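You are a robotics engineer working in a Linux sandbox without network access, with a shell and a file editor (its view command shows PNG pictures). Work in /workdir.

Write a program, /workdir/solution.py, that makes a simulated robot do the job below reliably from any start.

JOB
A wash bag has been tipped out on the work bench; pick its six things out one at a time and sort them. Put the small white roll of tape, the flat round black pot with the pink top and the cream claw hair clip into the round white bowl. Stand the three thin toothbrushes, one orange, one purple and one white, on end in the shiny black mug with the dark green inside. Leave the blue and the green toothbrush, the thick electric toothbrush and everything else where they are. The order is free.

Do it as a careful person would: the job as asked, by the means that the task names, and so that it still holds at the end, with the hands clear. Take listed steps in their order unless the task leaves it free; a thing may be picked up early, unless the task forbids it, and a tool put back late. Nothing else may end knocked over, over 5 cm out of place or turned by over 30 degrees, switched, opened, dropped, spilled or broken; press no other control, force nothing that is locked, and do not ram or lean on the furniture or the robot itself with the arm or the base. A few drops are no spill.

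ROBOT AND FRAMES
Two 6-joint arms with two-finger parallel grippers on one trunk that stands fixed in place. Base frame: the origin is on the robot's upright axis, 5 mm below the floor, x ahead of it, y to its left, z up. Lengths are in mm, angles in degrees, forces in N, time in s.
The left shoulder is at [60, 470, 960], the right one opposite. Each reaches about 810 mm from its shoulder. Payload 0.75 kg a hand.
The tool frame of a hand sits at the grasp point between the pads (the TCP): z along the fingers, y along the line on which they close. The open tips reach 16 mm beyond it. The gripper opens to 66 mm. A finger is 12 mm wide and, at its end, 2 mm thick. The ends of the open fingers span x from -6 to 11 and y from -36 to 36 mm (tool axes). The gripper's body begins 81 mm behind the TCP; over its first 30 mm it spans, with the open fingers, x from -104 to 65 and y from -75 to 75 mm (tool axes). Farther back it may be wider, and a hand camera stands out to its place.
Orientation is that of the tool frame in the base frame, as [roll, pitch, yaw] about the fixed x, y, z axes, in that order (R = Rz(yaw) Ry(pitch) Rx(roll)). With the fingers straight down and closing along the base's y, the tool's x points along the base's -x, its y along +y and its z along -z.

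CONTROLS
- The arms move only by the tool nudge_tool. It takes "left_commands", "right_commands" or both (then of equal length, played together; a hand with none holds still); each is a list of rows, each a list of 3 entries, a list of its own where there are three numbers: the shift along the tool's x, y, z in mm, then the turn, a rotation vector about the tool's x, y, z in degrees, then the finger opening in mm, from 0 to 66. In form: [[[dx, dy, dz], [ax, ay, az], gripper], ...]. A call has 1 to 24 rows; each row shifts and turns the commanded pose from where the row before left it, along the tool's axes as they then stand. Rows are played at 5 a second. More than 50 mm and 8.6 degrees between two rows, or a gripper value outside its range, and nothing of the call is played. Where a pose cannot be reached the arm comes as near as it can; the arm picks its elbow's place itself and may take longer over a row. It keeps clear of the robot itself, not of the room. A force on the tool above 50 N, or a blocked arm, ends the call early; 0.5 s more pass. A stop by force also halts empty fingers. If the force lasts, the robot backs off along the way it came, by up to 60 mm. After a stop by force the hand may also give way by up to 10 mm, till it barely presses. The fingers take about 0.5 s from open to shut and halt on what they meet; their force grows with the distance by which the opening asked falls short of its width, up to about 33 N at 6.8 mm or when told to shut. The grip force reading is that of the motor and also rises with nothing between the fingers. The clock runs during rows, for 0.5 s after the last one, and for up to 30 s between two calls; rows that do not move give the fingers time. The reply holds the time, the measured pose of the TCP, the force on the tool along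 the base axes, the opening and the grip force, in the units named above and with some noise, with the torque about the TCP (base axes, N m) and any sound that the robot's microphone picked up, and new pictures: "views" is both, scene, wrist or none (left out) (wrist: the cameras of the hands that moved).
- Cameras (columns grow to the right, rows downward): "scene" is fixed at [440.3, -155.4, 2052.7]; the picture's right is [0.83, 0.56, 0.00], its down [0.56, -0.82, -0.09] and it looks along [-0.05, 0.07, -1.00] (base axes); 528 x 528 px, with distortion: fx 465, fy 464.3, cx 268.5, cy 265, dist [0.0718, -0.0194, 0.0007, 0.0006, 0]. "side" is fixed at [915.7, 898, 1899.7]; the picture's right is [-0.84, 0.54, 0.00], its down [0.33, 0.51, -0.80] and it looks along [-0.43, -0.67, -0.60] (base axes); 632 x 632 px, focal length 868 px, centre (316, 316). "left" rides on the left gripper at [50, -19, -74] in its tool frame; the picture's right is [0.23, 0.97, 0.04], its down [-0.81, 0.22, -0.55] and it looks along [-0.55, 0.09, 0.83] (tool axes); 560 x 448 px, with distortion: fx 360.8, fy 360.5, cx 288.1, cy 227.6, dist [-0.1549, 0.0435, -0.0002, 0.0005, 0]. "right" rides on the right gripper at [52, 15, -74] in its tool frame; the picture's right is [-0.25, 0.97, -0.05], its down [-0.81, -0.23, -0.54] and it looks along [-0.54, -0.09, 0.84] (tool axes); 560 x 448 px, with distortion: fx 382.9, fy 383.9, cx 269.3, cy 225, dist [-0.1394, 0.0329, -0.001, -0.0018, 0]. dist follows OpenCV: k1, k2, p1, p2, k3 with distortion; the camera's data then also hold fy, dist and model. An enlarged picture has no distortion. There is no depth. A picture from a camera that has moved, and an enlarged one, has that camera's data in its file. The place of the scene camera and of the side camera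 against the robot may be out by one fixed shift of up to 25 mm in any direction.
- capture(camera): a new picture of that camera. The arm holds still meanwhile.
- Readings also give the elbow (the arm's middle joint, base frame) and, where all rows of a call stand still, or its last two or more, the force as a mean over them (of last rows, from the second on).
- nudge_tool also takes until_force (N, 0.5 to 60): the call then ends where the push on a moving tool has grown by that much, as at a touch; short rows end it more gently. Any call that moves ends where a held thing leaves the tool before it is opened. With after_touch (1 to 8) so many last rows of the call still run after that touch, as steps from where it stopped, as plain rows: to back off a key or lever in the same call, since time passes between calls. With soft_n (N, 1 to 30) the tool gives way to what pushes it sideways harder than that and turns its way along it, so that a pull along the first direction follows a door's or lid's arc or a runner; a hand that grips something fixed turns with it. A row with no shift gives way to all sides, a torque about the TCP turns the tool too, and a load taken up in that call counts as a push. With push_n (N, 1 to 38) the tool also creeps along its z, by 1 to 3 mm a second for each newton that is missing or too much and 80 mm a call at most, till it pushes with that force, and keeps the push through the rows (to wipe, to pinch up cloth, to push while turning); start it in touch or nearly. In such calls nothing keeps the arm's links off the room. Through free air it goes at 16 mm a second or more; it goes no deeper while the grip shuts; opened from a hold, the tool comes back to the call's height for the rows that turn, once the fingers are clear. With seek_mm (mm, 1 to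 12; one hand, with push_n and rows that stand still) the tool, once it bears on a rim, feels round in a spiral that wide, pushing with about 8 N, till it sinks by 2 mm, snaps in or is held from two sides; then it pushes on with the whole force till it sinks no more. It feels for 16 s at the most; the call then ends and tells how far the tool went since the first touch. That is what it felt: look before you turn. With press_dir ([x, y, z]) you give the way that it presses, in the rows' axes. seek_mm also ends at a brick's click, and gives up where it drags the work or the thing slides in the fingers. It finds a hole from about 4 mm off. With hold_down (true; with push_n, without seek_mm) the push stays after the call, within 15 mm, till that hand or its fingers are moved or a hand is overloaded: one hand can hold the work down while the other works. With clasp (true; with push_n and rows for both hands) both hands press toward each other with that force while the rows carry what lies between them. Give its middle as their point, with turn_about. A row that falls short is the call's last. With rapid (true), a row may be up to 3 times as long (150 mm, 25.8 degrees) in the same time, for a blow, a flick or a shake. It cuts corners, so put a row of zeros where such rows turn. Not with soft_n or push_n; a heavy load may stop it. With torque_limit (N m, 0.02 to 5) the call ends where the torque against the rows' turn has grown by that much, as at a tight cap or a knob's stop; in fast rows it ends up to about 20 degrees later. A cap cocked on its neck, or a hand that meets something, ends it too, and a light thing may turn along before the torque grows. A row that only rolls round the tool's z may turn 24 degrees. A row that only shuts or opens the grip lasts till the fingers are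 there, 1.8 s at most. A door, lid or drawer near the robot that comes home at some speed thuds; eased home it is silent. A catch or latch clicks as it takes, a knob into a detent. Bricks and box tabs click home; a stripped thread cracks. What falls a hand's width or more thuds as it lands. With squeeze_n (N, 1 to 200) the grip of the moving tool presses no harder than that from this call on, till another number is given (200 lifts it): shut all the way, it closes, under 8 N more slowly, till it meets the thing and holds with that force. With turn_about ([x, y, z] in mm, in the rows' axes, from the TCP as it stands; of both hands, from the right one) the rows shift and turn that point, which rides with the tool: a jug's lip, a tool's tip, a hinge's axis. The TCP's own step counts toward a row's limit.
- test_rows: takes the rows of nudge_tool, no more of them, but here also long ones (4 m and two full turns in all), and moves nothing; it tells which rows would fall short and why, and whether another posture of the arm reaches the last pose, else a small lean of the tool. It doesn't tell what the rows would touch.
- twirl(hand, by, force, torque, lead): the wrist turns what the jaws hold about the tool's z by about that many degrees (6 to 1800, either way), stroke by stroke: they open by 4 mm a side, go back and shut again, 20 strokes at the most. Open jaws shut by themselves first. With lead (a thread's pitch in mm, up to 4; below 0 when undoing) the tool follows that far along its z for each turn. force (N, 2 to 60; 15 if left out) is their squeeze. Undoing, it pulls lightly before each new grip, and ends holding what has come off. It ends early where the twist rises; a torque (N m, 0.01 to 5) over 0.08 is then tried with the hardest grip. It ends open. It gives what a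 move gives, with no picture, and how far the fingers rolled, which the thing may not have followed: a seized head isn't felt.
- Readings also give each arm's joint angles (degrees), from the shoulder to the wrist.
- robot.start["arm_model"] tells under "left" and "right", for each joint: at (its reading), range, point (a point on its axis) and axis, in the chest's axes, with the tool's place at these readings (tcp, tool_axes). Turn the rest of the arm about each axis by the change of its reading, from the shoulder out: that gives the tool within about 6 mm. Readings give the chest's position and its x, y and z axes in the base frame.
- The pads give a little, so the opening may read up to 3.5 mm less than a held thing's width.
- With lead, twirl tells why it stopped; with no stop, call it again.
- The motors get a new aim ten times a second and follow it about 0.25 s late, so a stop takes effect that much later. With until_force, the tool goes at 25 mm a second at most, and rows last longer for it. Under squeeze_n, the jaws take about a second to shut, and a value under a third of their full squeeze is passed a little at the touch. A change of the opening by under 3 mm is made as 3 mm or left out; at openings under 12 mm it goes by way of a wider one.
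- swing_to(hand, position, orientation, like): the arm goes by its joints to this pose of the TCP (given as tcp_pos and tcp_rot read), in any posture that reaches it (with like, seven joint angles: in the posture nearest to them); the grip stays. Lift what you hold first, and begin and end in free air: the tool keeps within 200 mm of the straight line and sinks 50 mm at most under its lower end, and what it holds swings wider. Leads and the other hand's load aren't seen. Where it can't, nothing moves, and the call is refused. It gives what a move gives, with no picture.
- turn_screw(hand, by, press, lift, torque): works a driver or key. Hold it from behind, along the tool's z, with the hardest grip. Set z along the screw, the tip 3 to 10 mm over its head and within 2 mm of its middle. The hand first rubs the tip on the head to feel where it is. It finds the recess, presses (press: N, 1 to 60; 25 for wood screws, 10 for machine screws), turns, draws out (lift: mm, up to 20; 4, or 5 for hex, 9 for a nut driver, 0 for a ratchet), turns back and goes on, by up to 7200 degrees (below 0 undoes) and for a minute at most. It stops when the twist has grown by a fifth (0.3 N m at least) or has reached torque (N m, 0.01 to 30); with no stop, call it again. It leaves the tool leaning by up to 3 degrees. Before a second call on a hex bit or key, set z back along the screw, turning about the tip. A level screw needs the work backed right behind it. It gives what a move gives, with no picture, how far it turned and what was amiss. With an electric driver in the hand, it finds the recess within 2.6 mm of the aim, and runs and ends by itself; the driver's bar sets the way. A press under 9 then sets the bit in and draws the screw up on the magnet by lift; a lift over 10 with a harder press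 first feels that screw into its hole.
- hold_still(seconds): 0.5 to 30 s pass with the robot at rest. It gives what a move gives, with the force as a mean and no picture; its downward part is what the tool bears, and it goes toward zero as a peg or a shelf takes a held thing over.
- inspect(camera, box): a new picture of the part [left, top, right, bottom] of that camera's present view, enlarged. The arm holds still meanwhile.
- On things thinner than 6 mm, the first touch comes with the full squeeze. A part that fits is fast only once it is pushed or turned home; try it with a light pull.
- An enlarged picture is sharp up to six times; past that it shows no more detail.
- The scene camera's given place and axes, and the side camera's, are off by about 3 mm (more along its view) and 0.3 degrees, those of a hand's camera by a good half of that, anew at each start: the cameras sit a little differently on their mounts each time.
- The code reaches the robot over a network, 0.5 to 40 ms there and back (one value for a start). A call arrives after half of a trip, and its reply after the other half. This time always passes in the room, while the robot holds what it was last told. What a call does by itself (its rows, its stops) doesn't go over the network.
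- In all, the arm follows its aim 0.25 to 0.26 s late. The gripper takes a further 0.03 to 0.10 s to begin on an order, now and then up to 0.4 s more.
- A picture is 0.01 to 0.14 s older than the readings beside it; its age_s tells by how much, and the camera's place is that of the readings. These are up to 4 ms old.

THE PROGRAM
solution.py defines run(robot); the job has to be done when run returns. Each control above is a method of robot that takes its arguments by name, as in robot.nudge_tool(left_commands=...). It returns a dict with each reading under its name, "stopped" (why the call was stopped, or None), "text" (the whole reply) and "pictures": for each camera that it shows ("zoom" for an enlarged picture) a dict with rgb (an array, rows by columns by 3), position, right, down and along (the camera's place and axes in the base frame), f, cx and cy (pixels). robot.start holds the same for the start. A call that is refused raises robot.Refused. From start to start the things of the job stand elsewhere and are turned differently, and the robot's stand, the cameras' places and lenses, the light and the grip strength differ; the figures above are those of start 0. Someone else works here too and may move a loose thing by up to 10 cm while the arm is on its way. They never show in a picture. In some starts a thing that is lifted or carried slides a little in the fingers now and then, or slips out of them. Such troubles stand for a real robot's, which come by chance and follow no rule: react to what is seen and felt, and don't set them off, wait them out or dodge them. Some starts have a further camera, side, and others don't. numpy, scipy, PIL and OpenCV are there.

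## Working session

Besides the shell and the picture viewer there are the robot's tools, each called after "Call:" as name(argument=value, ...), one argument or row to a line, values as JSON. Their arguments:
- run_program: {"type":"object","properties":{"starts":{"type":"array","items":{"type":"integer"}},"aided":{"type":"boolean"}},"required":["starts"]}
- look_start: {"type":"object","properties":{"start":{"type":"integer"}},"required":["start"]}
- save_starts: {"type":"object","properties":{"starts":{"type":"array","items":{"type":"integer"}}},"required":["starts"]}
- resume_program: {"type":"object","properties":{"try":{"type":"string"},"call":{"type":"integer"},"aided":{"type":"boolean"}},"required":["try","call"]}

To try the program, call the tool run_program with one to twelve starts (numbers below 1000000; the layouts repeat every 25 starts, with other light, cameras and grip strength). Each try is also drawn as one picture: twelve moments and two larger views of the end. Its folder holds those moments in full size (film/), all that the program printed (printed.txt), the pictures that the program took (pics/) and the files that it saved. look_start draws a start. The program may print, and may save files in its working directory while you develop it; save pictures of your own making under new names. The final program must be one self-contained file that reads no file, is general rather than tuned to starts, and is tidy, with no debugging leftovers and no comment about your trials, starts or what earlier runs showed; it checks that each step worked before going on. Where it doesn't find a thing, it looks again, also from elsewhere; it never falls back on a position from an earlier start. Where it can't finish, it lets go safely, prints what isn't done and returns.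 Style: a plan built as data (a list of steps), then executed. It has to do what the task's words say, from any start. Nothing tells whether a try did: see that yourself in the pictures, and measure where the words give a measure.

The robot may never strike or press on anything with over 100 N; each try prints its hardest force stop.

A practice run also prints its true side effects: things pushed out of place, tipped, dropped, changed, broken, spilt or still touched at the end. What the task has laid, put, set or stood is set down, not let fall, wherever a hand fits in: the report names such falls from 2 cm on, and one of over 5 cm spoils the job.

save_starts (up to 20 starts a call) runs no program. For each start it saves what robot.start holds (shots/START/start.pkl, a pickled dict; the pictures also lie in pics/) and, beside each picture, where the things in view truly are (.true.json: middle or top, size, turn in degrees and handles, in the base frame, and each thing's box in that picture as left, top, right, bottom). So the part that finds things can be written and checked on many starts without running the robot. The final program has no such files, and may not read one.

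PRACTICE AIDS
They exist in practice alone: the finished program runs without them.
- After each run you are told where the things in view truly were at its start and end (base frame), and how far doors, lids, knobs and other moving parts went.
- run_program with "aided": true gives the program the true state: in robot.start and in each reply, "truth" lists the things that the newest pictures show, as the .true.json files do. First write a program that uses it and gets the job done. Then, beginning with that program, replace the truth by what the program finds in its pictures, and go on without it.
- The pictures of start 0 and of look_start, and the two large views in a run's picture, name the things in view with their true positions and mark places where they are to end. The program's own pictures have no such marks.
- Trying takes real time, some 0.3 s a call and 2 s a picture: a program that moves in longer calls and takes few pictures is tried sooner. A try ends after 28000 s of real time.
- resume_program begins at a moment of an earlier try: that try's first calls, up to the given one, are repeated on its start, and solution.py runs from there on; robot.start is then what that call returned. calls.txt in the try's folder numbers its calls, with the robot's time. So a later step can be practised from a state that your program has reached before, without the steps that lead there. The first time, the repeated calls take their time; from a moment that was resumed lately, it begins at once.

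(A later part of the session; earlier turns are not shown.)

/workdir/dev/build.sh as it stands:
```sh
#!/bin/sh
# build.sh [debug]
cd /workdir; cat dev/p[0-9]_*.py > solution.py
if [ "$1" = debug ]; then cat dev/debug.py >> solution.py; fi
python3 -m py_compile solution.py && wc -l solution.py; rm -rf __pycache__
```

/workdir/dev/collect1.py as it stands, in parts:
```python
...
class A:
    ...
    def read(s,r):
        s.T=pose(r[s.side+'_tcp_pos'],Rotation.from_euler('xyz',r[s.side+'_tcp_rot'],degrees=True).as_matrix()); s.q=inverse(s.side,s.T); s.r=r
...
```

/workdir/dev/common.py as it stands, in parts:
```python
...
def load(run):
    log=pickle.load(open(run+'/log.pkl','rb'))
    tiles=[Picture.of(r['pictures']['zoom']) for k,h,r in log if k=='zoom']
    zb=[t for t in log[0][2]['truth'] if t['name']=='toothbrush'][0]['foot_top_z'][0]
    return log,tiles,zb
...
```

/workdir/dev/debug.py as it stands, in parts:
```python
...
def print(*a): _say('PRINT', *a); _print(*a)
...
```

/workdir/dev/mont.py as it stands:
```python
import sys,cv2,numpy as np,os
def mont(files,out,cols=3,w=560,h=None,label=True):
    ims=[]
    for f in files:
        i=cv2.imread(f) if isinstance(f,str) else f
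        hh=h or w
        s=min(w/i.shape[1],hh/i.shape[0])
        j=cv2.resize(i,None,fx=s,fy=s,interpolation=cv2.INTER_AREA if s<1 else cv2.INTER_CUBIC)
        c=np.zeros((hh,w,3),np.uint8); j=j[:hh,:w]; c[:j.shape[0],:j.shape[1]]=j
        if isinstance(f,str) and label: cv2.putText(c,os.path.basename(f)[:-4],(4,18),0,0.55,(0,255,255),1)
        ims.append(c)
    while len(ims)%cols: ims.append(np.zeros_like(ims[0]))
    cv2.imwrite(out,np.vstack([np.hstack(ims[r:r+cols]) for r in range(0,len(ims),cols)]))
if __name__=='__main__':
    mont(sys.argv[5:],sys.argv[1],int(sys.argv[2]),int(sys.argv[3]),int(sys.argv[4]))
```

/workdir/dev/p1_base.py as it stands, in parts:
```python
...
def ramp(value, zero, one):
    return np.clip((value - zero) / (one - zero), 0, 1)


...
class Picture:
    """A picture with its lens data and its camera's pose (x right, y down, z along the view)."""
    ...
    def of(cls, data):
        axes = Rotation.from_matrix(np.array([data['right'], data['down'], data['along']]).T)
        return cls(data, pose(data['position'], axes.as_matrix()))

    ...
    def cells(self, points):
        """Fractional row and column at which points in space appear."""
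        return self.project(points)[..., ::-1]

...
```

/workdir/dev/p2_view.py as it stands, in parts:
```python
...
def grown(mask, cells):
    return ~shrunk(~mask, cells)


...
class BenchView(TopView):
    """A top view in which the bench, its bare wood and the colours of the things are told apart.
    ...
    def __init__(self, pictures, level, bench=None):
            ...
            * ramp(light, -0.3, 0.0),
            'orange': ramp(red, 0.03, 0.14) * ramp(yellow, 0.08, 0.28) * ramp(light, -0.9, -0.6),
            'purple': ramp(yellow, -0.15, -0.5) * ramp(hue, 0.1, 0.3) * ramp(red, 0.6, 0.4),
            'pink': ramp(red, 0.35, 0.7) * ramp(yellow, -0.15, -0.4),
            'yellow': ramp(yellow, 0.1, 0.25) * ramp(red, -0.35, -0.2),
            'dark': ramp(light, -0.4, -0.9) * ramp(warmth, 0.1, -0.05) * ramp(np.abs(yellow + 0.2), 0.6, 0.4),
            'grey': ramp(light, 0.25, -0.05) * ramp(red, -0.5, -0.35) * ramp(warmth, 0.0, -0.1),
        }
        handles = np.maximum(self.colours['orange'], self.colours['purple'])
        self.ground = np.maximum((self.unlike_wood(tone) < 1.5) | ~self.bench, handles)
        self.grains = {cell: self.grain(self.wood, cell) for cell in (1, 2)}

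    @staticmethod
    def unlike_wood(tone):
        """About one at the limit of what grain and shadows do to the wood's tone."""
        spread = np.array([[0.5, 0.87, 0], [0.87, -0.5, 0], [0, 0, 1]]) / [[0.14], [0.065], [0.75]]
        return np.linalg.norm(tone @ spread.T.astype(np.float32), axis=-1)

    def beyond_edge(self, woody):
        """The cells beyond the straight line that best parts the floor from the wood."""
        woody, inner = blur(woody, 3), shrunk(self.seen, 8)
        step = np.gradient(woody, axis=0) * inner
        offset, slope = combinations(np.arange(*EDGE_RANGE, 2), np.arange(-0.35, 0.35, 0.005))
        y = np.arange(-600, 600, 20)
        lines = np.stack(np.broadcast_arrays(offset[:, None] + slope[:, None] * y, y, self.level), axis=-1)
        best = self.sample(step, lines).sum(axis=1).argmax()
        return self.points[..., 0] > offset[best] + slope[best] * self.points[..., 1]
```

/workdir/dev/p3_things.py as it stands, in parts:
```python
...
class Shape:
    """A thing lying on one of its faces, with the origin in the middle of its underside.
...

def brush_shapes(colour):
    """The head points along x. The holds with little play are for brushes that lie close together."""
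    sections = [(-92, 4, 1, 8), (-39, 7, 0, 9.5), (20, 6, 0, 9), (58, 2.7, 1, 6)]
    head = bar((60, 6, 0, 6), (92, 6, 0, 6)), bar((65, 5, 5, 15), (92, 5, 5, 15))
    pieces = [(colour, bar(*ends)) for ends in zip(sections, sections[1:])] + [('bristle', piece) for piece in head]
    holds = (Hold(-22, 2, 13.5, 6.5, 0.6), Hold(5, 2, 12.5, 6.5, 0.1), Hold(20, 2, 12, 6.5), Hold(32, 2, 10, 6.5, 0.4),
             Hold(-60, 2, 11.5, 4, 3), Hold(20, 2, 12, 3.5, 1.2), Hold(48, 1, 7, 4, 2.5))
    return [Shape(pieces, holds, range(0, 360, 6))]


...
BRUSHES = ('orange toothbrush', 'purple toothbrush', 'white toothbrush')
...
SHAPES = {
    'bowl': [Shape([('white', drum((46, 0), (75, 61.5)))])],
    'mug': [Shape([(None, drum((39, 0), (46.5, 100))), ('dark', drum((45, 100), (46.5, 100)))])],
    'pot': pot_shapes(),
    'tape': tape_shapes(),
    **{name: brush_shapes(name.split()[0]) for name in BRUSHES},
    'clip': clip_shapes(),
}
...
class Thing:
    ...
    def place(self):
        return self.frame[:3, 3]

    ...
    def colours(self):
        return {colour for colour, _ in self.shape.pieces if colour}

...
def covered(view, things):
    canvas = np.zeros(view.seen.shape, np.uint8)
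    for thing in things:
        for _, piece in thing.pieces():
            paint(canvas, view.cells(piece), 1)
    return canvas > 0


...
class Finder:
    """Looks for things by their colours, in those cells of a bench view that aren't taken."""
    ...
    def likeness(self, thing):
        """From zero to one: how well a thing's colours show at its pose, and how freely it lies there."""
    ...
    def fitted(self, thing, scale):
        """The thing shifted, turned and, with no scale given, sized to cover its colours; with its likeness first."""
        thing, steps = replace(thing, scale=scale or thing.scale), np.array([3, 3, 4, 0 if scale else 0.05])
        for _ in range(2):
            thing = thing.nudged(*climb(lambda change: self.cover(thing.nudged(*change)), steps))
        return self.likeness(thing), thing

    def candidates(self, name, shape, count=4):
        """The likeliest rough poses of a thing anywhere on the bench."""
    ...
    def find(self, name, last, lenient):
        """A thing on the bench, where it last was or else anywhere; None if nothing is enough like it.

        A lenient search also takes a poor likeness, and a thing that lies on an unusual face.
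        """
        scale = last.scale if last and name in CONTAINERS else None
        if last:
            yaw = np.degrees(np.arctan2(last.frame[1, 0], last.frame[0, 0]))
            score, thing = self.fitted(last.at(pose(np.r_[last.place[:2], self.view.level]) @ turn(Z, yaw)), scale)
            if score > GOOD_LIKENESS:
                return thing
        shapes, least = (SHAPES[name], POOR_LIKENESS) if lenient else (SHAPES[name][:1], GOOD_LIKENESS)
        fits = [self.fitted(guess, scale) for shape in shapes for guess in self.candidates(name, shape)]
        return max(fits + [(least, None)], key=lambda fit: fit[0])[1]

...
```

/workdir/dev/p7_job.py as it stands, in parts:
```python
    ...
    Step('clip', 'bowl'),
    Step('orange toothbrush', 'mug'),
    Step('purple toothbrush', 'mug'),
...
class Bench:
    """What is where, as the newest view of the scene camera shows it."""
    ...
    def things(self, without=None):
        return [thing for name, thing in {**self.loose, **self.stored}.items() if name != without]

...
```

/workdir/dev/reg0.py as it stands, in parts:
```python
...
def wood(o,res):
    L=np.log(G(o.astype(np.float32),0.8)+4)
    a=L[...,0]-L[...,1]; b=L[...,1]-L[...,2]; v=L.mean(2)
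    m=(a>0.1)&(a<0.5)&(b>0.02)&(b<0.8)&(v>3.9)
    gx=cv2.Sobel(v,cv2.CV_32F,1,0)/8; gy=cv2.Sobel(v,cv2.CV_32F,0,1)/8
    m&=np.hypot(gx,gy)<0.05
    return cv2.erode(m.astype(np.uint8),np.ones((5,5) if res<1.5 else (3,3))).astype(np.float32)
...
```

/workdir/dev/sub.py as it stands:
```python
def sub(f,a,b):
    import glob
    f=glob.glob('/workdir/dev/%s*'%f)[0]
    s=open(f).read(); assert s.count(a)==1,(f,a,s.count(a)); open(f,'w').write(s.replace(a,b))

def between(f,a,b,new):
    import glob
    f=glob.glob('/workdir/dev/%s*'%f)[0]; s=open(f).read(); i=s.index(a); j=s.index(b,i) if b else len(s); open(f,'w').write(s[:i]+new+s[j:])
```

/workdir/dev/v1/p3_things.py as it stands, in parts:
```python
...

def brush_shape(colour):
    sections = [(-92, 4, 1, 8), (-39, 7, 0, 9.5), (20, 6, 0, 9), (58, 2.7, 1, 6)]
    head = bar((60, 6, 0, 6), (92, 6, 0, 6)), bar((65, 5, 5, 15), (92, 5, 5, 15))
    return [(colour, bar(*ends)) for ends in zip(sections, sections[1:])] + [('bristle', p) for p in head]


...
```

View /workdir/runs/020_start402/film.png

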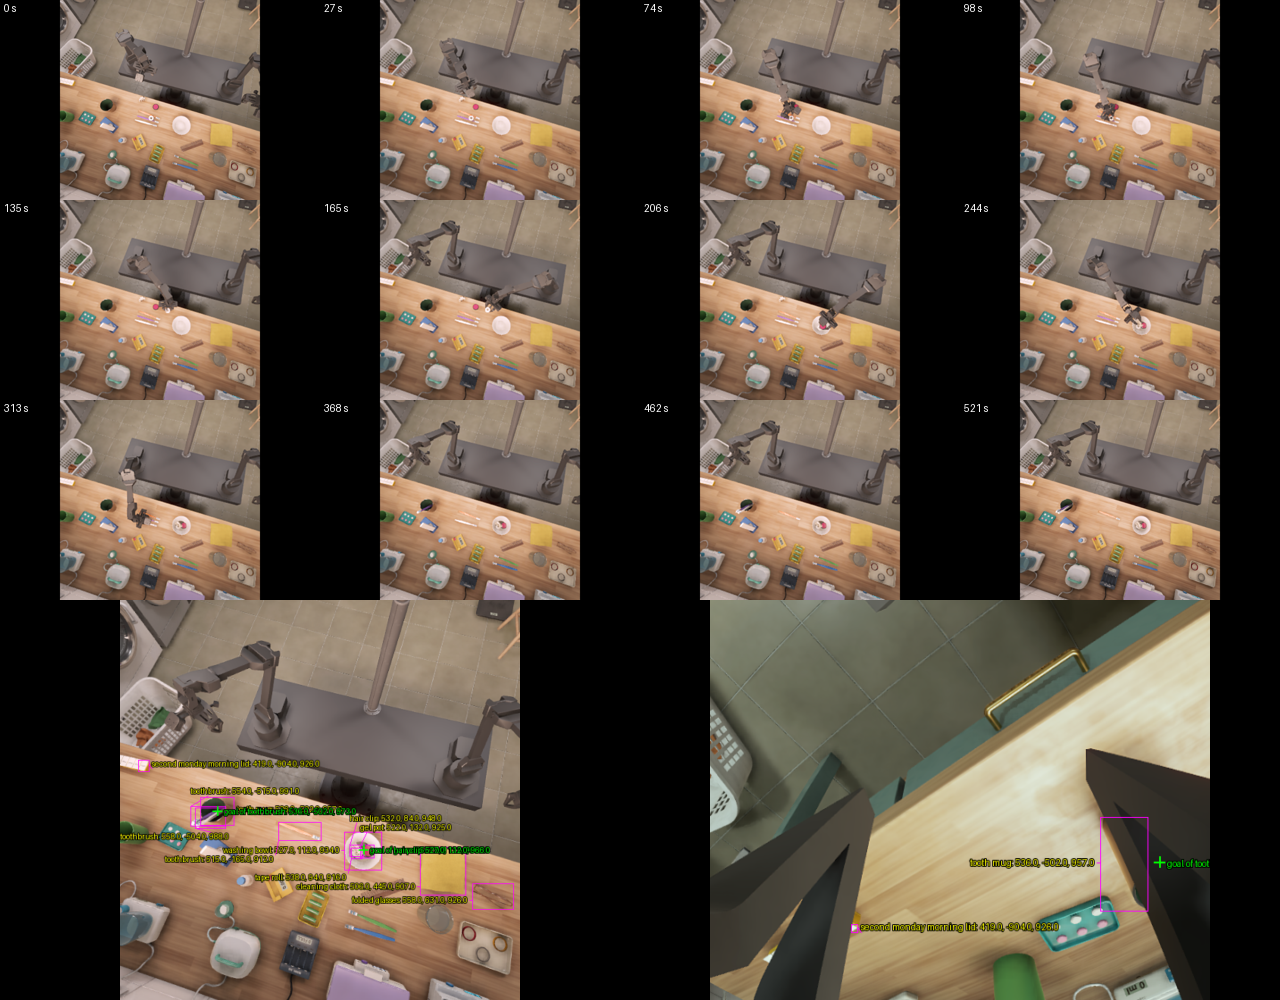

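```bash
cd /workdir; ls runs/020_start402 runs/020_start402/pics | head -60; cat dev/common.py; cat dev/t22.py dev/t36.py; ls shots | head -50 | tr '\n' ' '
```

```text
runs/020_start402:
calls.txt
film
film.png
pics
printed.txt
solution.py

runs/020_start402/pics:
000_left.json
000_left.png
000_right.json
000_right.png
000_scene.json
000_scene.png
000_side.json
000_side.png
003_zoom.json
003_zoom.png
004_zoom.json
004_zoom.png
005_zoom.json
005_zoom.png
006_zoom.json
006_zoom.png
007_zoom.json
007_zoom.png
008_zoom.json
008_zoom.png
009_zoom.json
009_zoom.png
010_zoom.json
010_zoom.png
011_zoom.json
011_zoom.png
012_zoom.json
012_zoom.png
013_zoom.json
013_zoom.png
014_zoom.json
014_zoom.png
017_left.json
017_left.png
019_left.json
019_left.png
022_left.json
022_left.png
026_right.json
026_right.png
028_right.json
028_right.png
031_right.json
031_right.png
035_right.json
035_right.png
044_zoom.json
044_zoom.png
045_zoom.json
045_zoom.png
046_zoom.json
import sys,pickle,glob,time,json
sys.path.insert(0,'/workdir/dev')
from mont import mont
for _f in sorted(glob.glob('/workdir/dev/p[0-9]_*.py')): exec(compile(open(_f).read(),_f,'exec'))
np.set_printoptions(suppress=True,precision=1,linewidth=200)
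RUNS=[f'/workdir/runs/006_start{r}' for r in (1,2,6,13,16,20,24,36)]
def load(run):
    log=pickle.load(open(run+'/log.pkl','rb'))
    tiles=[Picture.of(r['pictures']['zoom']) for k,h,r in log if k=='zoom']
    zb=[t for t in log[0][2]['truth'] if t['name']=='toothbrush'][0]['foot_top_z'][0]
    return log,tiles,zb
def bgr(v): return np.clip(np.exp(v.logs)-8,0,255).astype(np.uint8)[...,::-1].copy()
def rpose(r,h): return pose(r[h+'_tcp_pos'],Rotation.from_euler('xyz',r[h+'_tcp_rot'],degrees=True).as_matrix())
def loadlog(run):
    log=pickle.load(open(f'/workdir/runs/{run}/log.pkl','rb'))
    for n,k,r in log:
        for p in r['pictures'].values(): p['rgb']=cv2.imdecode(p['rgb'],1)
    return log
import re
def surveys(log):
    out=[];cur=[]
    for i,(n,k,r) in enumerate(log+[('x',0,0)]):
        if n=='inspect': cur.append(r)
        else:
            if len(cur)>2: out.append((i,cur))
            cur=[]
    return out
def truths(replies):
    out={}
    for r in replies:
        for t in r.get('truth') or []: out[(t['name'],tuple(t.get('centre',())))]=t
    return list(out.values())
# t22.py RUN call [RUN call..]: bench view with logged things at a survey
exec(open('/workdir/dev/common.py').read())
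def mk(d): return Thing(d[0],SHAPES[d[0]][d[1]],d[2],d[3])
ims=[]; a=sys.argv[1:]
for run,c in zip(a[::2],a[1::2]):
    log=loadlog(run); i,rs=min(surveys(log),key=lambda s:abs(s[0]-int(c)))
    r=[r for n,k,r in log[i-1:] if 'things' in r][0]
    v=BenchView([Picture.of(r['pictures']['zoom']) for r in rs],r['level']); im=bgr(v)
    for x in map(mk,r['things']):
        cs,_=cv2.findContours(covered(v,[x]).astype(np.uint8),0,1); cv2.drawContours(im,cs,-1,(0,255,0),1)
    ims.append(im[90:470,200:1000])
cv2.imwrite('/tmp/a.png',np.vstack(ims))
# t36.py RUN call name : likeness of all candidates per shape at a survey
exec(open('/workdir/dev/common.py').read())
def mk(d): return Thing(d[0],SHAPES[d[0]][d[1]],d[2],d[3])
a=sys.argv[1:]
for run,c,name in zip(a[::3],a[1::3],a[2::3]):
    name=[n for n in SHAPES if n.startswith(name)][0]
    log=loadlog(run); i,rs=min(surveys(log),key=lambda s:abs(s[0]-int(c)))
    r=[r for n,k,r in log[i-1:] if 'things' in r][0]
    v=BenchView([Picture.of(r['pictures']['zoom']) for r in rs],r['level'])
    F=Finder(v,grown(covered(v,[mk(x) for x in r['things'] if x[0]!=name]),1))
    for k,sh in enumerate(SHAPES[name]):
        fs=sorted((F.fitted(g,None) for g in F.candidates(name,sh)),key=lambda f:-f[0])[:3]
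        print(run,c,name[:4],k,['%.2f %s s%.2f c%.0f'%(s,t.place[:2].round(),t.scale,F.cover(t)) for s,t in fs])
0 1 10 11 12 13 14 15 16 17 18 19 2 20 21 22 23 24 25 26 27 28 29 3 30 31 32 33 34 35 36 37 38 39 4 5 6 7 8 9 
```

```bash
cd /workdir && export OMP_NUM_THREADS=1; cat runs/020_start402/pics/003_zoom.json; echo; cat > dev/raw.py <<'E'
# helpers for runs without log.pkl: pictures from pics/
exec(open('/workdir/dev/common.py').read())
def rawpic(f):
    d=json.load(open(f[:-4]+'.json')); d['rgb']=cv2.imread(f)[...,::-1].copy(); return Picture.of(d)
def rawsurveys(run):
    fs=sorted(glob.glob(f'/workdir/runs/{run}/pics/*_zoom.png')); out=[]; last=-5
    for f in fs:
        n=int(f.split('/')[-1].split('_')[0])
        if n!=last+1: out.append([])
        out[-1].append(f); last=n
    return [g for g in out if len(g)>2]
E
python3 - <<'E'
exec(open('/workdir/dev/raw.py').read())
S=rawsurveys('020_start402'); print([(g[0][-12:-9],len(g)) for g in S])
E
```

```text
{"position": [658.7, 9.6, 2084.9], "right": [-0.2686, 0.9633, 0.0], "down": [0.9262, 0.2582, -0.2746], "along": [-0.2645, -0.0737, -0.9616], "f": 1625.5, "cx": 960.6, "cy": 293.2, "age_s": 0.025}
[('003', 12), ('044', 12), ('066', 12), ('088', 12), ('127', 12), ('163', 12), ('200', 12), ('234', 12), ('263', 12), ('293', 12), ('327', 12), ('357', 12), ('391', 12), ('418', 12), ('446', 12)]
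```

```bash
cd /workdir && export OMP_NUM_THREADS=1; python3 - <<'E'
exec(open('/workdir/dev/raw.py').read())
S=rawsurveys('020_start402')
ims=[]
for g in (S[0],S[-1]):
    v=BenchView([rawpic(f) for f in g],904)
    r0,c0=510-190-70,-169+660-130
    sl=np.s_[r0:r0+170,c0:c0+260]
    g3=lambda a:np.repeat((a[sl]*255).astype(np.uint8)[...,None],3,2)
    ims.append(np.hstack([bgr(v)[sl],g3(v.colours['orange']),g3(v.colours['bristle']),g3(v.wood.astype(float))]))
    F=Finder(v,np.zeros(v.seen.shape,bool))
    n='orange toothbrush'
    print(['%.2f %s s%.2f'%(s,t.place[:2].round(),t.scale) for s,t in (F.fitted(x,None) for x in F.candidates(n,SHAPES[n][0]))])
print(bgr(v)[r0+55:r0+95:2,c0+110][:,::-1].tolist())
im=np.vstack(ims); im=np.vstack([im[:,:520],im[:,520:]])
cv2.imwrite('/tmp/a.png',cv2.resize(im,None,fx=2,fy=2,interpolation=cv2.INTER_CUBIC))
E
```

```text
['0.42 [ 517. -144.] s0.82']
[]
[[233, 180, 141], [233, 184, 147], [233, 183, 145], [229, 181, 143], [228, 176, 137], [213, 159, 120], [190, 134, 101], [152, 100, 74], [180, 106, 66], [255, 203, 155], [254, 199, 155], [255, 199, 154], [255, 199, 154], [254, 196, 151], [245, 192, 154], [248, 188, 147], [214, 149, 107], [211, 154, 113], [222, 166, 124], [228, 176, 135]]
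```

View /tmp/a.png

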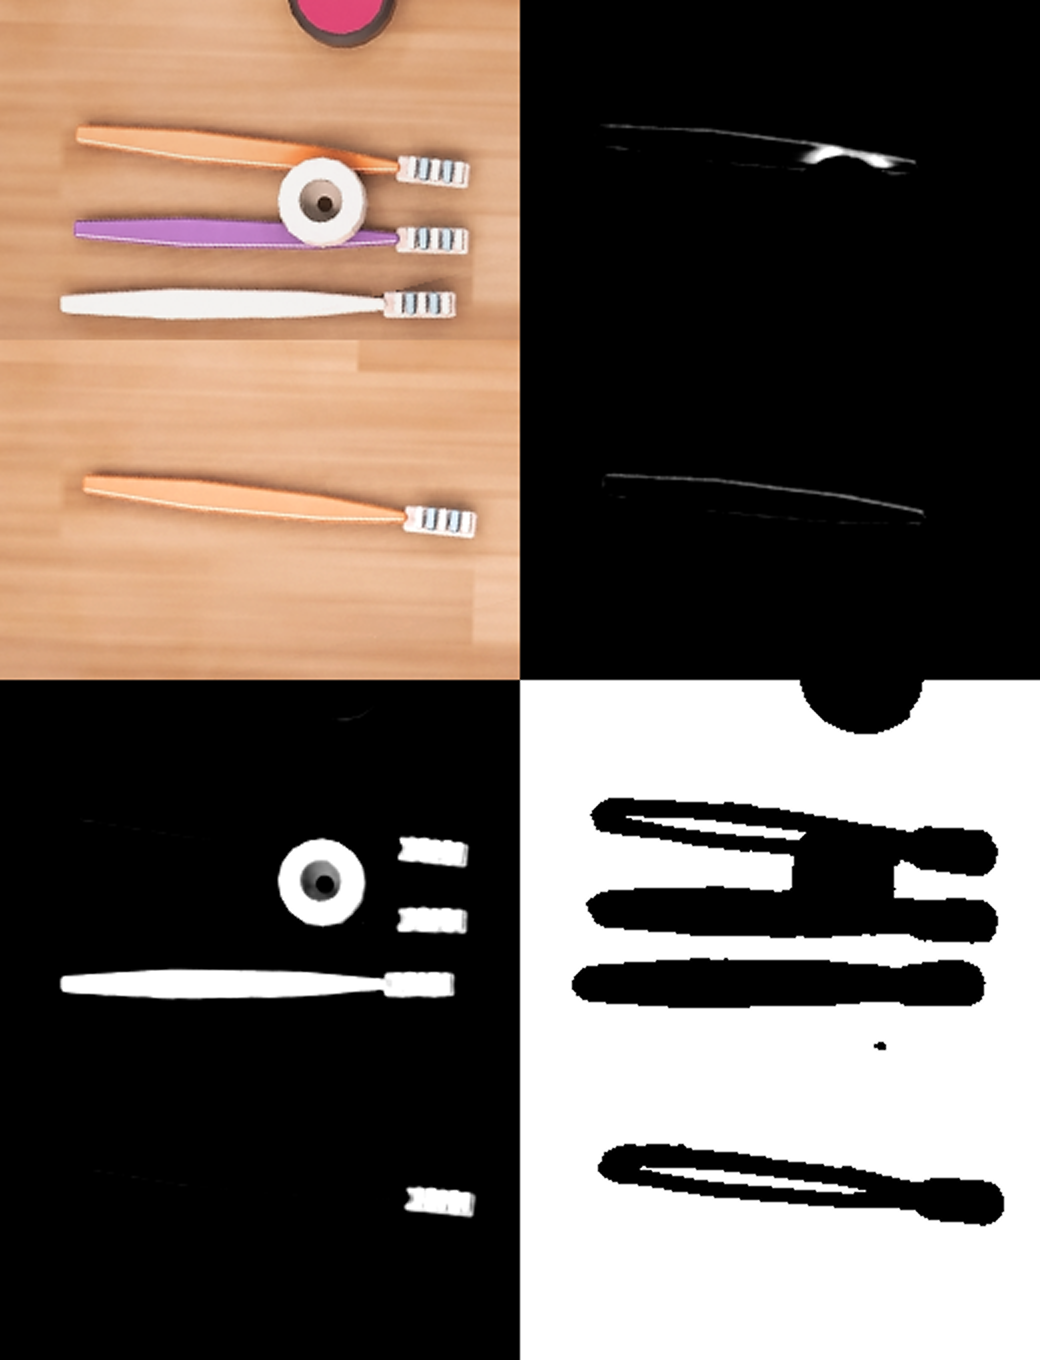

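Call:
save_starts(
  starts=[1000,1001,1002,1003,1004,1005,1006,1007,1008,1009,1010,1011,1012,1013,1014,1015,1016,1017,1018,1019],
)

```text
shots/1000: start.pkl, pics/000_scene.true.json, pics/000_right.true.json, pics/000_left.true.json, pics/000_side.true.json
shots/1001: start.pkl, pics/000_scene.true.json, pics/000_right.true.json, pics/000_left.true.json, pics/000_side.true.json
shots/1002: start.pkl, pics/000_scene.true.json, pics/000_right.true.json, pics/000_left.true.json, pics/000_side.true.json
shots/1003: start.pkl, pics/000_scene.true.json, pics/000_right.true.json, pics/000_left.true.json, pics/000_side.true.json
shots/1004: start.pkl, pics/000_scene.true.json, pics/000_right.true.json, pics/000_left.true.json, pics/000_side.true.json
shots/1005: start.pkl, pics/000_scene.true.json, pics/000_right.true.json, pics/000_left.true.json, pics/000_side.true.json
shots/1006: start.pkl, pics/000_scene.true.json, pics/000_right.true.json, pics/000_left.true.json, pics/000_side.true.json
shots/1007: start.pkl, pics/000_scene.true.json, pics/000_right.true.json, pics/000_left.true.json, pics/000_side.true.json
shots/1008: start.pkl, pics/000_scene.true.json, pics/000_right.true.json, pics/000_left.true.json, pics/000_side.true.json
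shots/1009: start.pkl, pics/000_scene.true.json, pics/000_right.true.json, pics/000_left.true.json, pics/000_side.true.json
shots/1010: start.pkl, pics/000_scene.true.json, pics/000_right.true.json, pics/000_left.true.json, pics/000_side.true.json
shots/1011: start.pkl, pics/000_scene.true.json, pics/000_right.true.json, pics/000_left.true.json, pics/000_side.true.json
shots/1012: start.pkl, pics/000_scene.true.json, pics/000_right.true.json, pics/000_left.true.json, pics/000_side.true.json
shots/1013: start.pkl, pics/000_scene.true.json, pics/000_right.true.json, pics/000_left.true.json, pics/000_side.true.json
shots/1014: start.pkl, pics/000_scene.true.json, pics/000_right.true.json, pics/000_left.true.json, pics/000_side.true.json
shots/1015: start.pkl, pics/000_scene.true.json, pics/000_right.true.json, pics/000_left.true.json, pics/000_side.true.json
shots/1016: start.pkl, pics/000_scene.true.json, pics/000_right.true.json, pics/000_left.true.json, pics/000_side.true.json
shots/1017: start.pkl, pics/000_scene.true.json, pics/000_right.true.json, pics/000_left.true.json, pics/000_side.true.json
shots/1018: start.pkl, pics/000_scene.true.json, pics/000_right.true.json, pics/000_left.true.json, pics/000_side.true.json
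shots/1019: start.pkl, pics/000_scene.true.json, pics/000_right.true.json, pics/000_left.true.json, pics/000_side.true.json
```

```bash
cd /workdir; ls shots/1000 shots/1000/pics; python3 - <<'E'
import json
t=json.load(open('/workdir/shots/1000/pics/000_scene.true.json'))
print(json.dumps(t)[:1500])
E
du -sh shots/1000; df -h /workdir | tail -1
```

```text
shots/1000:
pics
start.pkl

shots/1000/pics:
000_left.json
000_left.png
000_left.true.json
000_right.json
000_right.png
000_right.true.json
000_scene.json
000_scene.png
000_scene.true.json
000_side.json
000_side.png
000_side.true.json
{"time_s": 0.0, "things": [{"name": "tape roll", "centre": [513.0, -63.0, 925.0], "size": [46.0, 46.0, 18.0], "yaw": 82.0, "tilt": 14, "foot_top_z": [911.0, 939.0], "box": [255, 315, 271, 333]}, {"name": "washing bowl", "centre": [537.0, 234.0, 941.0], "size": [146.0, 146.0, 60.0], "yaw": -5.0, "tilt": 0, "foot_top_z": [911.0, 971.0], "box": [348, 303, 406, 359]}, {"name": "gel pot", "centre": [418.0, -39.0, 920.0], "size": [53.0, 53.0, 18.0], "yaw": 81.0, "tilt": 0, "foot_top_z": [911.0, 929.0], "box": [263, 283, 281, 301]}, {"name": "hair clip", "centre": [477.0, -240.0, 930.0], "size": [56.0, 27.0, 39.0], "yaw": 162.0, "tilt": 0, "foot_top_z": [911.0, 950.0], "box": [193, 300, 209, 321]}, {"name": "toothbrush", "centre": [566.0, -97.0, 919.0], "size": [194.0, 15.0, 16.0], "yaw": 82.0, "tilt": 0, "foot_top_z": [911.0, 927.0], "box": [215, 337, 285, 352]}, {"name": "tooth mug", "centre": [502.0, -413.0, 964.0], "size": [99.0, 99.0, 106.0], "yaw": -167.0, "tilt": 0, "foot_top_z": [911.0, 1017.0], "box": [104, 291, 154, 337]}, {"name": "toothbrush", "centre": [595.0, -116.0, 919.0], "size": [194.0, 15.0, 16.0], "yaw": -95.0, "tilt": 0, "foot_top_z": [911.0, 927.0], "box": [207, 349, 279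, 360]}, {"name": "toothbrush", "centre": [486.0, -78.0, 919.0], "size": [194.0, 15.0, 16.0], "yaw": 84.0, "tilt": 0, "foot_top_z": [911.0, 927.0], "box": [224, 309, 293, 321]}, {"name": "cleaning cloth", "centre": [521.0, 527.0, 914.0], "corners": [[434.0, 603.0, 914.0], [448.0, 438.0, 915.0], 
5.1M	shots/1000
/dev/vda        252G  9.8G   72G  13% /
```

Call:
save_starts(
  starts=[1020,1021,1022,1023,1024,1025,1026,1027,1028,1029,1030,1031,1032,1033,1034,1035,1036,1037,1038,402],
)

```text
shots/1020: start.pkl, pics/000_scene.true.json, pics/000_right.true.json, pics/000_left.true.json, pics/000_side.true.json
shots/1021: start.pkl, pics/000_scene.true.json, pics/000_right.true.json, pics/000_left.true.json, pics/000_side.true.json
shots/1022: start.pkl, pics/000_scene.true.json, pics/000_right.true.json, pics/000_left.true.json, pics/000_side.true.json
shots/1023: start.pkl, pics/000_scene.true.json, pics/000_right.true.json, pics/000_left.true.json, pics/000_side.true.json
shots/1024: start.pkl, pics/000_scene.true.json, pics/000_right.true.json, pics/000_left.true.json, pics/000_side.true.json
shots/1025: start.pkl, pics/000_scene.true.json, pics/000_right.true.json, pics/000_left.true.json, pics/000_side.true.json
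shots/1026: start.pkl, pics/000_scene.true.json, pics/000_right.true.json, pics/000_left.true.json, pics/000_side.true.json
shots/1027: start.pkl, pics/000_scene.true.json, pics/000_right.true.json, pics/000_left.true.json, pics/000_side.true.json
shots/1028: start.pkl, pics/000_scene.true.json, pics/000_right.true.json, pics/000_left.true.json, pics/000_side.true.json
shots/1029: start.pkl, pics/000_scene.true.json, pics/000_right.true.json, pics/000_left.true.json, pics/000_side.true.json
shots/1030: start.pkl, pics/000_scene.true.json, pics/000_right.true.json, pics/000_left.true.json, pics/000_side.true.json
shots/1031: start.pkl, pics/000_scene.true.json, pics/000_right.true.json, pics/000_left.true.json, pics/000_side.true.json
shots/1032: start.pkl, pics/000_scene.true.json, pics/000_right.true.json, pics/000_left.true.json, pics/000_side.true.json
shots/1033: start.pkl, pics/000_scene.true.json, pics/000_right.true.json, pics/000_left.true.json, pics/000_side.true.json
shots/1034: start.pkl, pics/000_scene.true.json, pics/000_right.true.json, pics/000_left.true.json, pics/000_side.true.json
shots/1035: start.pkl, pics/000_scene.true.json, pics/000_right.true.json, pics/000_left.true.json, pics/000_side.true.json
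shots/1036: start.pkl, pics/000_scene.true.json, pics/000_right.true.json, pics/000_left.true.json, pics/000_side.true.json
shots/1037: start.pkl, pics/000_scene.true.json, pics/000_right.true.json, pics/000_left.true.json, pics/000_side.true.json
shots/1038: start.pkl, pics/000_scene.true.json, pics/000_right.true.json, pics/000_left.true.json, pics/000_side.true.json
shots/402: start.pkl, pics/000_scene.true.json, pics/000_right.true.json, pics/000_left.true.json, pics/000_side.true.json
```

```bash
cd /workdir && export OMP_NUM_THREADS=1; cat > dev/t40.py <<'E'
# t40.py [starts..] : Bench on the low-res start picture of each shot, against the truth
exec(open('/workdir/dev/common.py').read())
NAMES={'tape':'tape roll','bowl':'washing bowl','pot':'gel pot','clip':'hair clip','mug':'tooth mug'}
def shot(s):
    st=pickle.load(open(f'/workdir/shots/{s}/start.pkl','rb')); tr=json.load(open(f'/workdir/shots/{s}/pics/000_scene.true.json'))['things']
    lv=min(t['foot_top_z'][0] for t in tr if t['name'] in('toothbrush','washing bowl','tooth mug'))
    return BenchView([Picture.of(st['pictures']['scene'])],lv),tr
def check(B,tr,tol=30):
    out=[]
    for n in SHAPES:
        c=[t for t in tr if t['name']==NAMES.get(n,'toothbrush')]
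        th=B.loose.get(n)
        if th is None: out.append(f'{n[:4]}:MISSING({len(c)})'); continue
        F=Finder(B.view,grown(covered(B.view,B.things(without=n)),1)); l=F.likeness(th)
        d=min([np.hypot(*(th.place[:2]-t['centre'][:2])) for t in c]+[999])
        if d>tol or l<.7: out.append('%s:d%.0f l%.2f'%(n[:4],d,l))
    return out
if __name__=='__main__':
    for s in sys.argv[1:] or sorted(int(d.split('/')[-1]) for d in glob.glob('/workdir/shots/*')):
        v,tr=shot(s); o=check(Bench(v),tr)
        if o: print(s,*o,flush=True)
E
time python3 dev/t40.py
```

```text
0 pot:d14 l0.63
1 pot:d12 l0.67 oran:d13 l0.69
2 pot:d11 l0.54 oran:d10 l0.69
3 pot:d6 l0.46
5 pot:d9 l0.63
6 pot:d6 l0.57 oran:d9 l0.59 clip:d17 l0.61
7 pot:d13 l0.46 tape:d13 l0.52 oran:d14 l0.68
8 tape:d4 l0.54
9 oran:d4 l0.68 clip:d6 l0.65
10 pot:d16 l0.67
12 pot:d14 l0.57 tape:d14 l0.37 clip:d11 l0.67
13 pot:d4 l0.53 oran:d5 l0.68
14 bowl:d22 l0.50 pot:d11 l0.64 tape:d12 l0.63 oran:d12 l0.63
15 pot:d12 l0.64 tape:d16 l0.62 oran:d11 l0.67
16 pot:MISSING(1) oran:d7 l0.42 purp:d4 l0.52 whit:d6 l0.60 clip:d7 l0.56
18 pot:MISSING(1) tape:d8 l0.64
19 pot:d14 l0.69 oran:d15 l0.69
20 pot:d12 l0.49 oran:d17 l0.69
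22 pot:d4 l0.50 tape:d4 l0.61
23 pot:d16 l0.69 tape:d15 l0.64
24 pot:d8 l0.47 tape:d7 l0.64 oran:d6 l0.54 clip:d12 l0.68
25 pot:MISSING(1)
26 pot:d6 l0.61 tape:d4 l0.65
27 pot:d5 l0.55 clip:d9 l0.67
28 pot:d12 l0.57
30 pot:d14 l0.65 tape:d12 l0.67
31 pot:d15 l0.53 oran:d13 l0.49 clip:d15 l0.59
32 pot:d12 l0.50 tape:d12 l0.54 oran:d12 l0.70
34 mug:d25 l0.59
35 pot:d13 l0.58
36 pot:d8 l0.63
37 pot:d12 l0.67 tape:d11 l0.67
38 pot:d14 l0.59
39 pot:d11 l0.56 tape:d10 l0.56
402 pot:MISSING(1) tape:d10 l0.58 oran:MISSING(3) purp:d9 l0.68
1000 pot:d8 l0.54 oran:d7 l0.53
1001 pot:d4 l0.61
1002 pot:d18 l0.49 tape:d17 l0.68 whit:d19 l0.70
1003 pot:d15 l0.51
1004 pot:d10 l0.66
1005 tape:d10 l0.68
1006 pot:d14 l0.47
1007 pot:d14 l0.59 tape:d15 l0.61
1008 pot:d8 l0.57 tape:d7 l0.61
1009 pot:d10 l0.51 tape:d10 l0.49 oran:d12 l0.66
1010 tape:d7 l0.66
1011 pot:d7 l0.50
1012 pot:d23 l0.52 tape:d23 l0.38
1013 pot:d6 l0.59 oran:d8 l0.62
1014 pot:d8 l0.67 tape:d7 l0.64
1015 tape:d17 l0.63
1016 pot:d16 l0.55 oran:d15 l0.69
1018 pot:d13 l0.62
1019 pot:MISSING(1) tape:d8 l0.69
1020 tape:d9 l0.44
1021 pot:d7 l0.68
1022 pot:d9 l0.58 tape:d10 l0.62
1023 pot:d11 l0.66
1024 pot:d13 l0.57 oran:d15 l0.60
1025 pot:d13 l0.46 oran:d10 l0.56
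1026 pot:d19 l0.62 tape:d16 l0.64 oran:d18 l0.53 clip:d24 l0.66
1028 pot:d15 l0.61
1030 pot:d13 l0.47 tape:d12 l0.68
1031 pot:d7 l0.70 oran:d2 l0.69
1032 pot:d14 l0.61 tape:d15 l0.58
1033 pot:d8 l0.62 tape:d9 l0.59
1034 pot:d17 l0.55 tape:d15 l0.53
1036 oran:d7 l0.65
1037 bowl:d4 l0.59 tape:d7 l0.58
1038 pot:d7 l0.63 tape:d8 l0.54
real	5m42.697s
user	5m38.031s
sys	0m4.709s
```

```bash
cd /workdir && export OMP_NUM_THREADS=1; python3 - <<'E'
exec(open('dev/sub.py').read())
sub('p2','''        handles = np.maximum(''','''        self.colours['pale orange'] = np.maximum(self.colours['orange'], self.sheen(tone))
        handles = np.maximum(''')
sub('p2','''    def beyond_edge(self, woody):
''','''    @staticmethod
    def sheen(tone):
        """Strips with the wood's hue but more red light than on either side: orange plastic in a lamp's glare."""
        red, yellow, light = np.moveaxis(tone, -1, 0)
        red_light = light + (2 * red + yellow) / 3
        ridge = cv2.morphologyEx(red_light, cv2.MORPH_TOPHAT, cv2.getStructuringElement(cv2.MORPH_ELLIPSE, (21, 21)))
        return ramp(ridge, 0.05, 0.12) * ramp(red_light, 0.0, 0.06) * ramp(yellow, -0.18, -0.08)

    def beyond_edge(self, woody):
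''')
sub('p3','''def brush_shapes(colour):''','''def brush_shape(colour):''')
sub('p3','''    return [Shape(pieces, holds, range(0, 360, 6))]''','''    return Shape(pieces, holds, range(0, 360, 6))''')
sub('p3','''    **{name: brush_shapes(name.split()[0]) for name in BRUSHES},
''','''    'orange toothbrush': [brush_shape('orange'), brush_shape('pale orange')],
    'purple toothbrush': [brush_shape('purple')],
    'white toothbrush': [brush_shape('white')],
''')
sub('p3','''and a thing that lies on an unusual face.''','''and a thing that lies on an unusual face or in glare.''')
E
cat > dev/t41.py <<'E'
exec(open('/workdir/dev/raw.py').read())
n='orange toothbrush'; ims=[]
def show(tag,v,others=()):
    F=Finder(v,grown(covered(v,others),1)); out=[]; best=None
    for sh in SHAPES[n]:
        fs=sorted((F.fitted(x,None) for x in F.candidates(n,sh)),key=lambda f:-f[0])
        out.append(['%.2f %s s%.2f'%(s,t.place[:2].round(1),t.scale) for s,t in fs[:2]]); best=fs[0][1] if fs else best
    print(tag,*out,flush=True)
    r0,c0=(v.cells(best.place)-(55,120)).astype(int); sl=np.s_[r0:r0+110,c0:c0+240]
    g3=lambda a:np.repeat((a[sl]*255).astype(np.uint8)[...,None],3,2)
    ims.append(np.hstack([bgr(v)[sl],g3(v.colours['orange']),g3(v.colours['pale orange'])]))
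for s,lv,ks in ((402,904,(0,6,-1)),(401,816,(0,)),(403,895,(0,)),(404,832,(0,)),(406,834,(0,)),(407,886,(0,)),(408,822,(0,)),(410,915,(0,))):
    S=rawsurveys(f'020_start{s}')
    for k in ks: show((s,k),BenchView([rawpic(f) for f in S[k]],lv))
cv2.imwrite('/tmp/a.png',np.vstack(ims))
E
python3 dev/t41.py
```

```text
(402, 0) ['0.42 [ 517.1 -143.7] s0.82'] ['0.66 [ 517.3 -160. ] s1.02', '0.66 [ 517.5 -160. ] s1.02']
(402, 6) [] ['0.70 [ 522.  -156.3] s1.01', '0.69 [ 522.1 -156.6] s1.02']
(402, -1) [] ['0.69 [ 522.  -156.9] s1.02', '0.69 [ 521.8 -157.1] s1.02']
(401, 0) ['0.76 [432.   66.9] s0.86', '0.75 [431.8  67.1] s0.87'] ['0.66 [434.1  62.5] s0.94', '0.29 [538.5 114.3] s0.96']
(403, 0) ['0.88 [ 472.5 -145.2] s1.04', '0.65 [ 471.3 -154.8] s1.22'] ['0.74 [ 472.5 -145.4] s1.04', '0.35 [ 584.1 -161.8] s1.15']
(404, 0) ['0.78 [398.7 -44.7] s0.98', '0.48 [ 389.9 -111.6] s0.94'] ['0.68 [398.5 -45.1] s0.98', '0.39 [396.2 -76.3] s0.84']
(406, 0) ['0.72 [ 404.2 -110.4] s0.96', '0.48 [ 403.  -152.2] s0.82'] ['0.64 [ 404.5 -110.2] s0.97', '0.37 [690.9 112.4] s0.86']
(407, 0) ['0.59 [457.7 -94.9] s0.82', '0.38 [ 458.4 -140.1] s0.82'] ['0.64 [ 459.1 -108.6] s1.03', '0.36 [ 460.4 -141.2] s0.82']
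(408, 0) ['0.80 [517.2  15.7] s0.95', '0.48 [524.7 -22.5] s0.82'] ['0.71 [517.3  15.2] s0.96', '0.31 [524.5 -21.6] s0.82']
(410, 0) ['0.63 [457.6  62.2] s1.04', '0.58 [458.2  41.2] s0.94'] ['0.54 [457.7  60.8] s1.05', '0.47 [459.5  41.1] s0.96']
```

View /tmp/a.png

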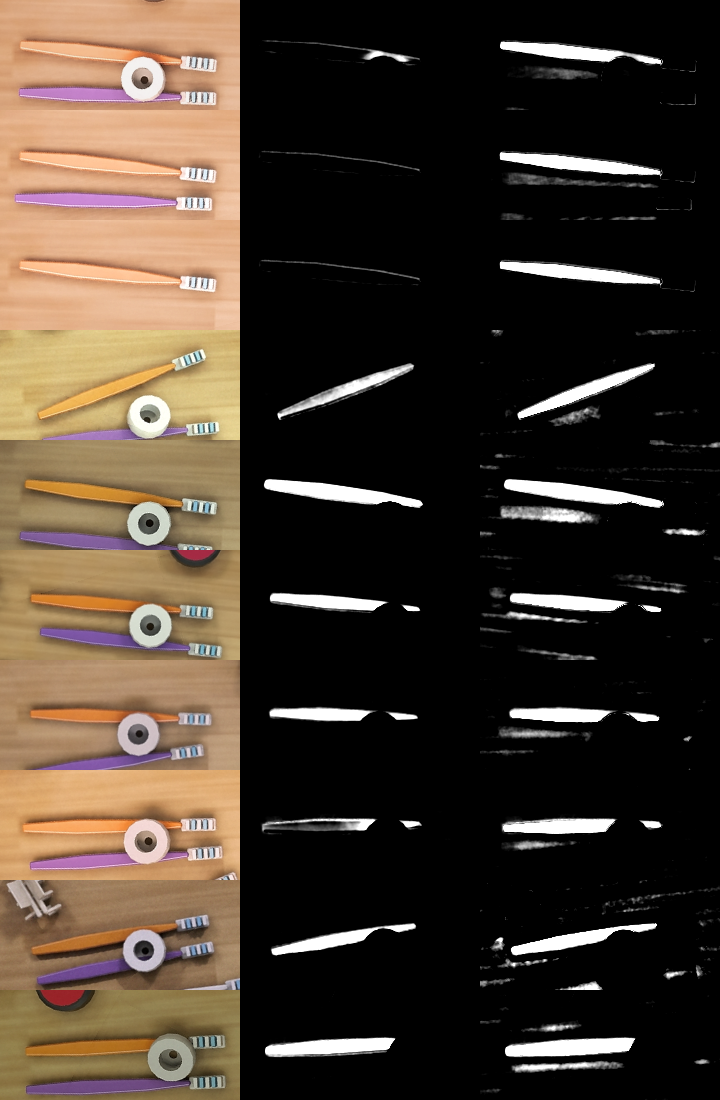

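```bash
cd /workdir && sh dev/build.sh debug
```

```text
1565 solution.py
```

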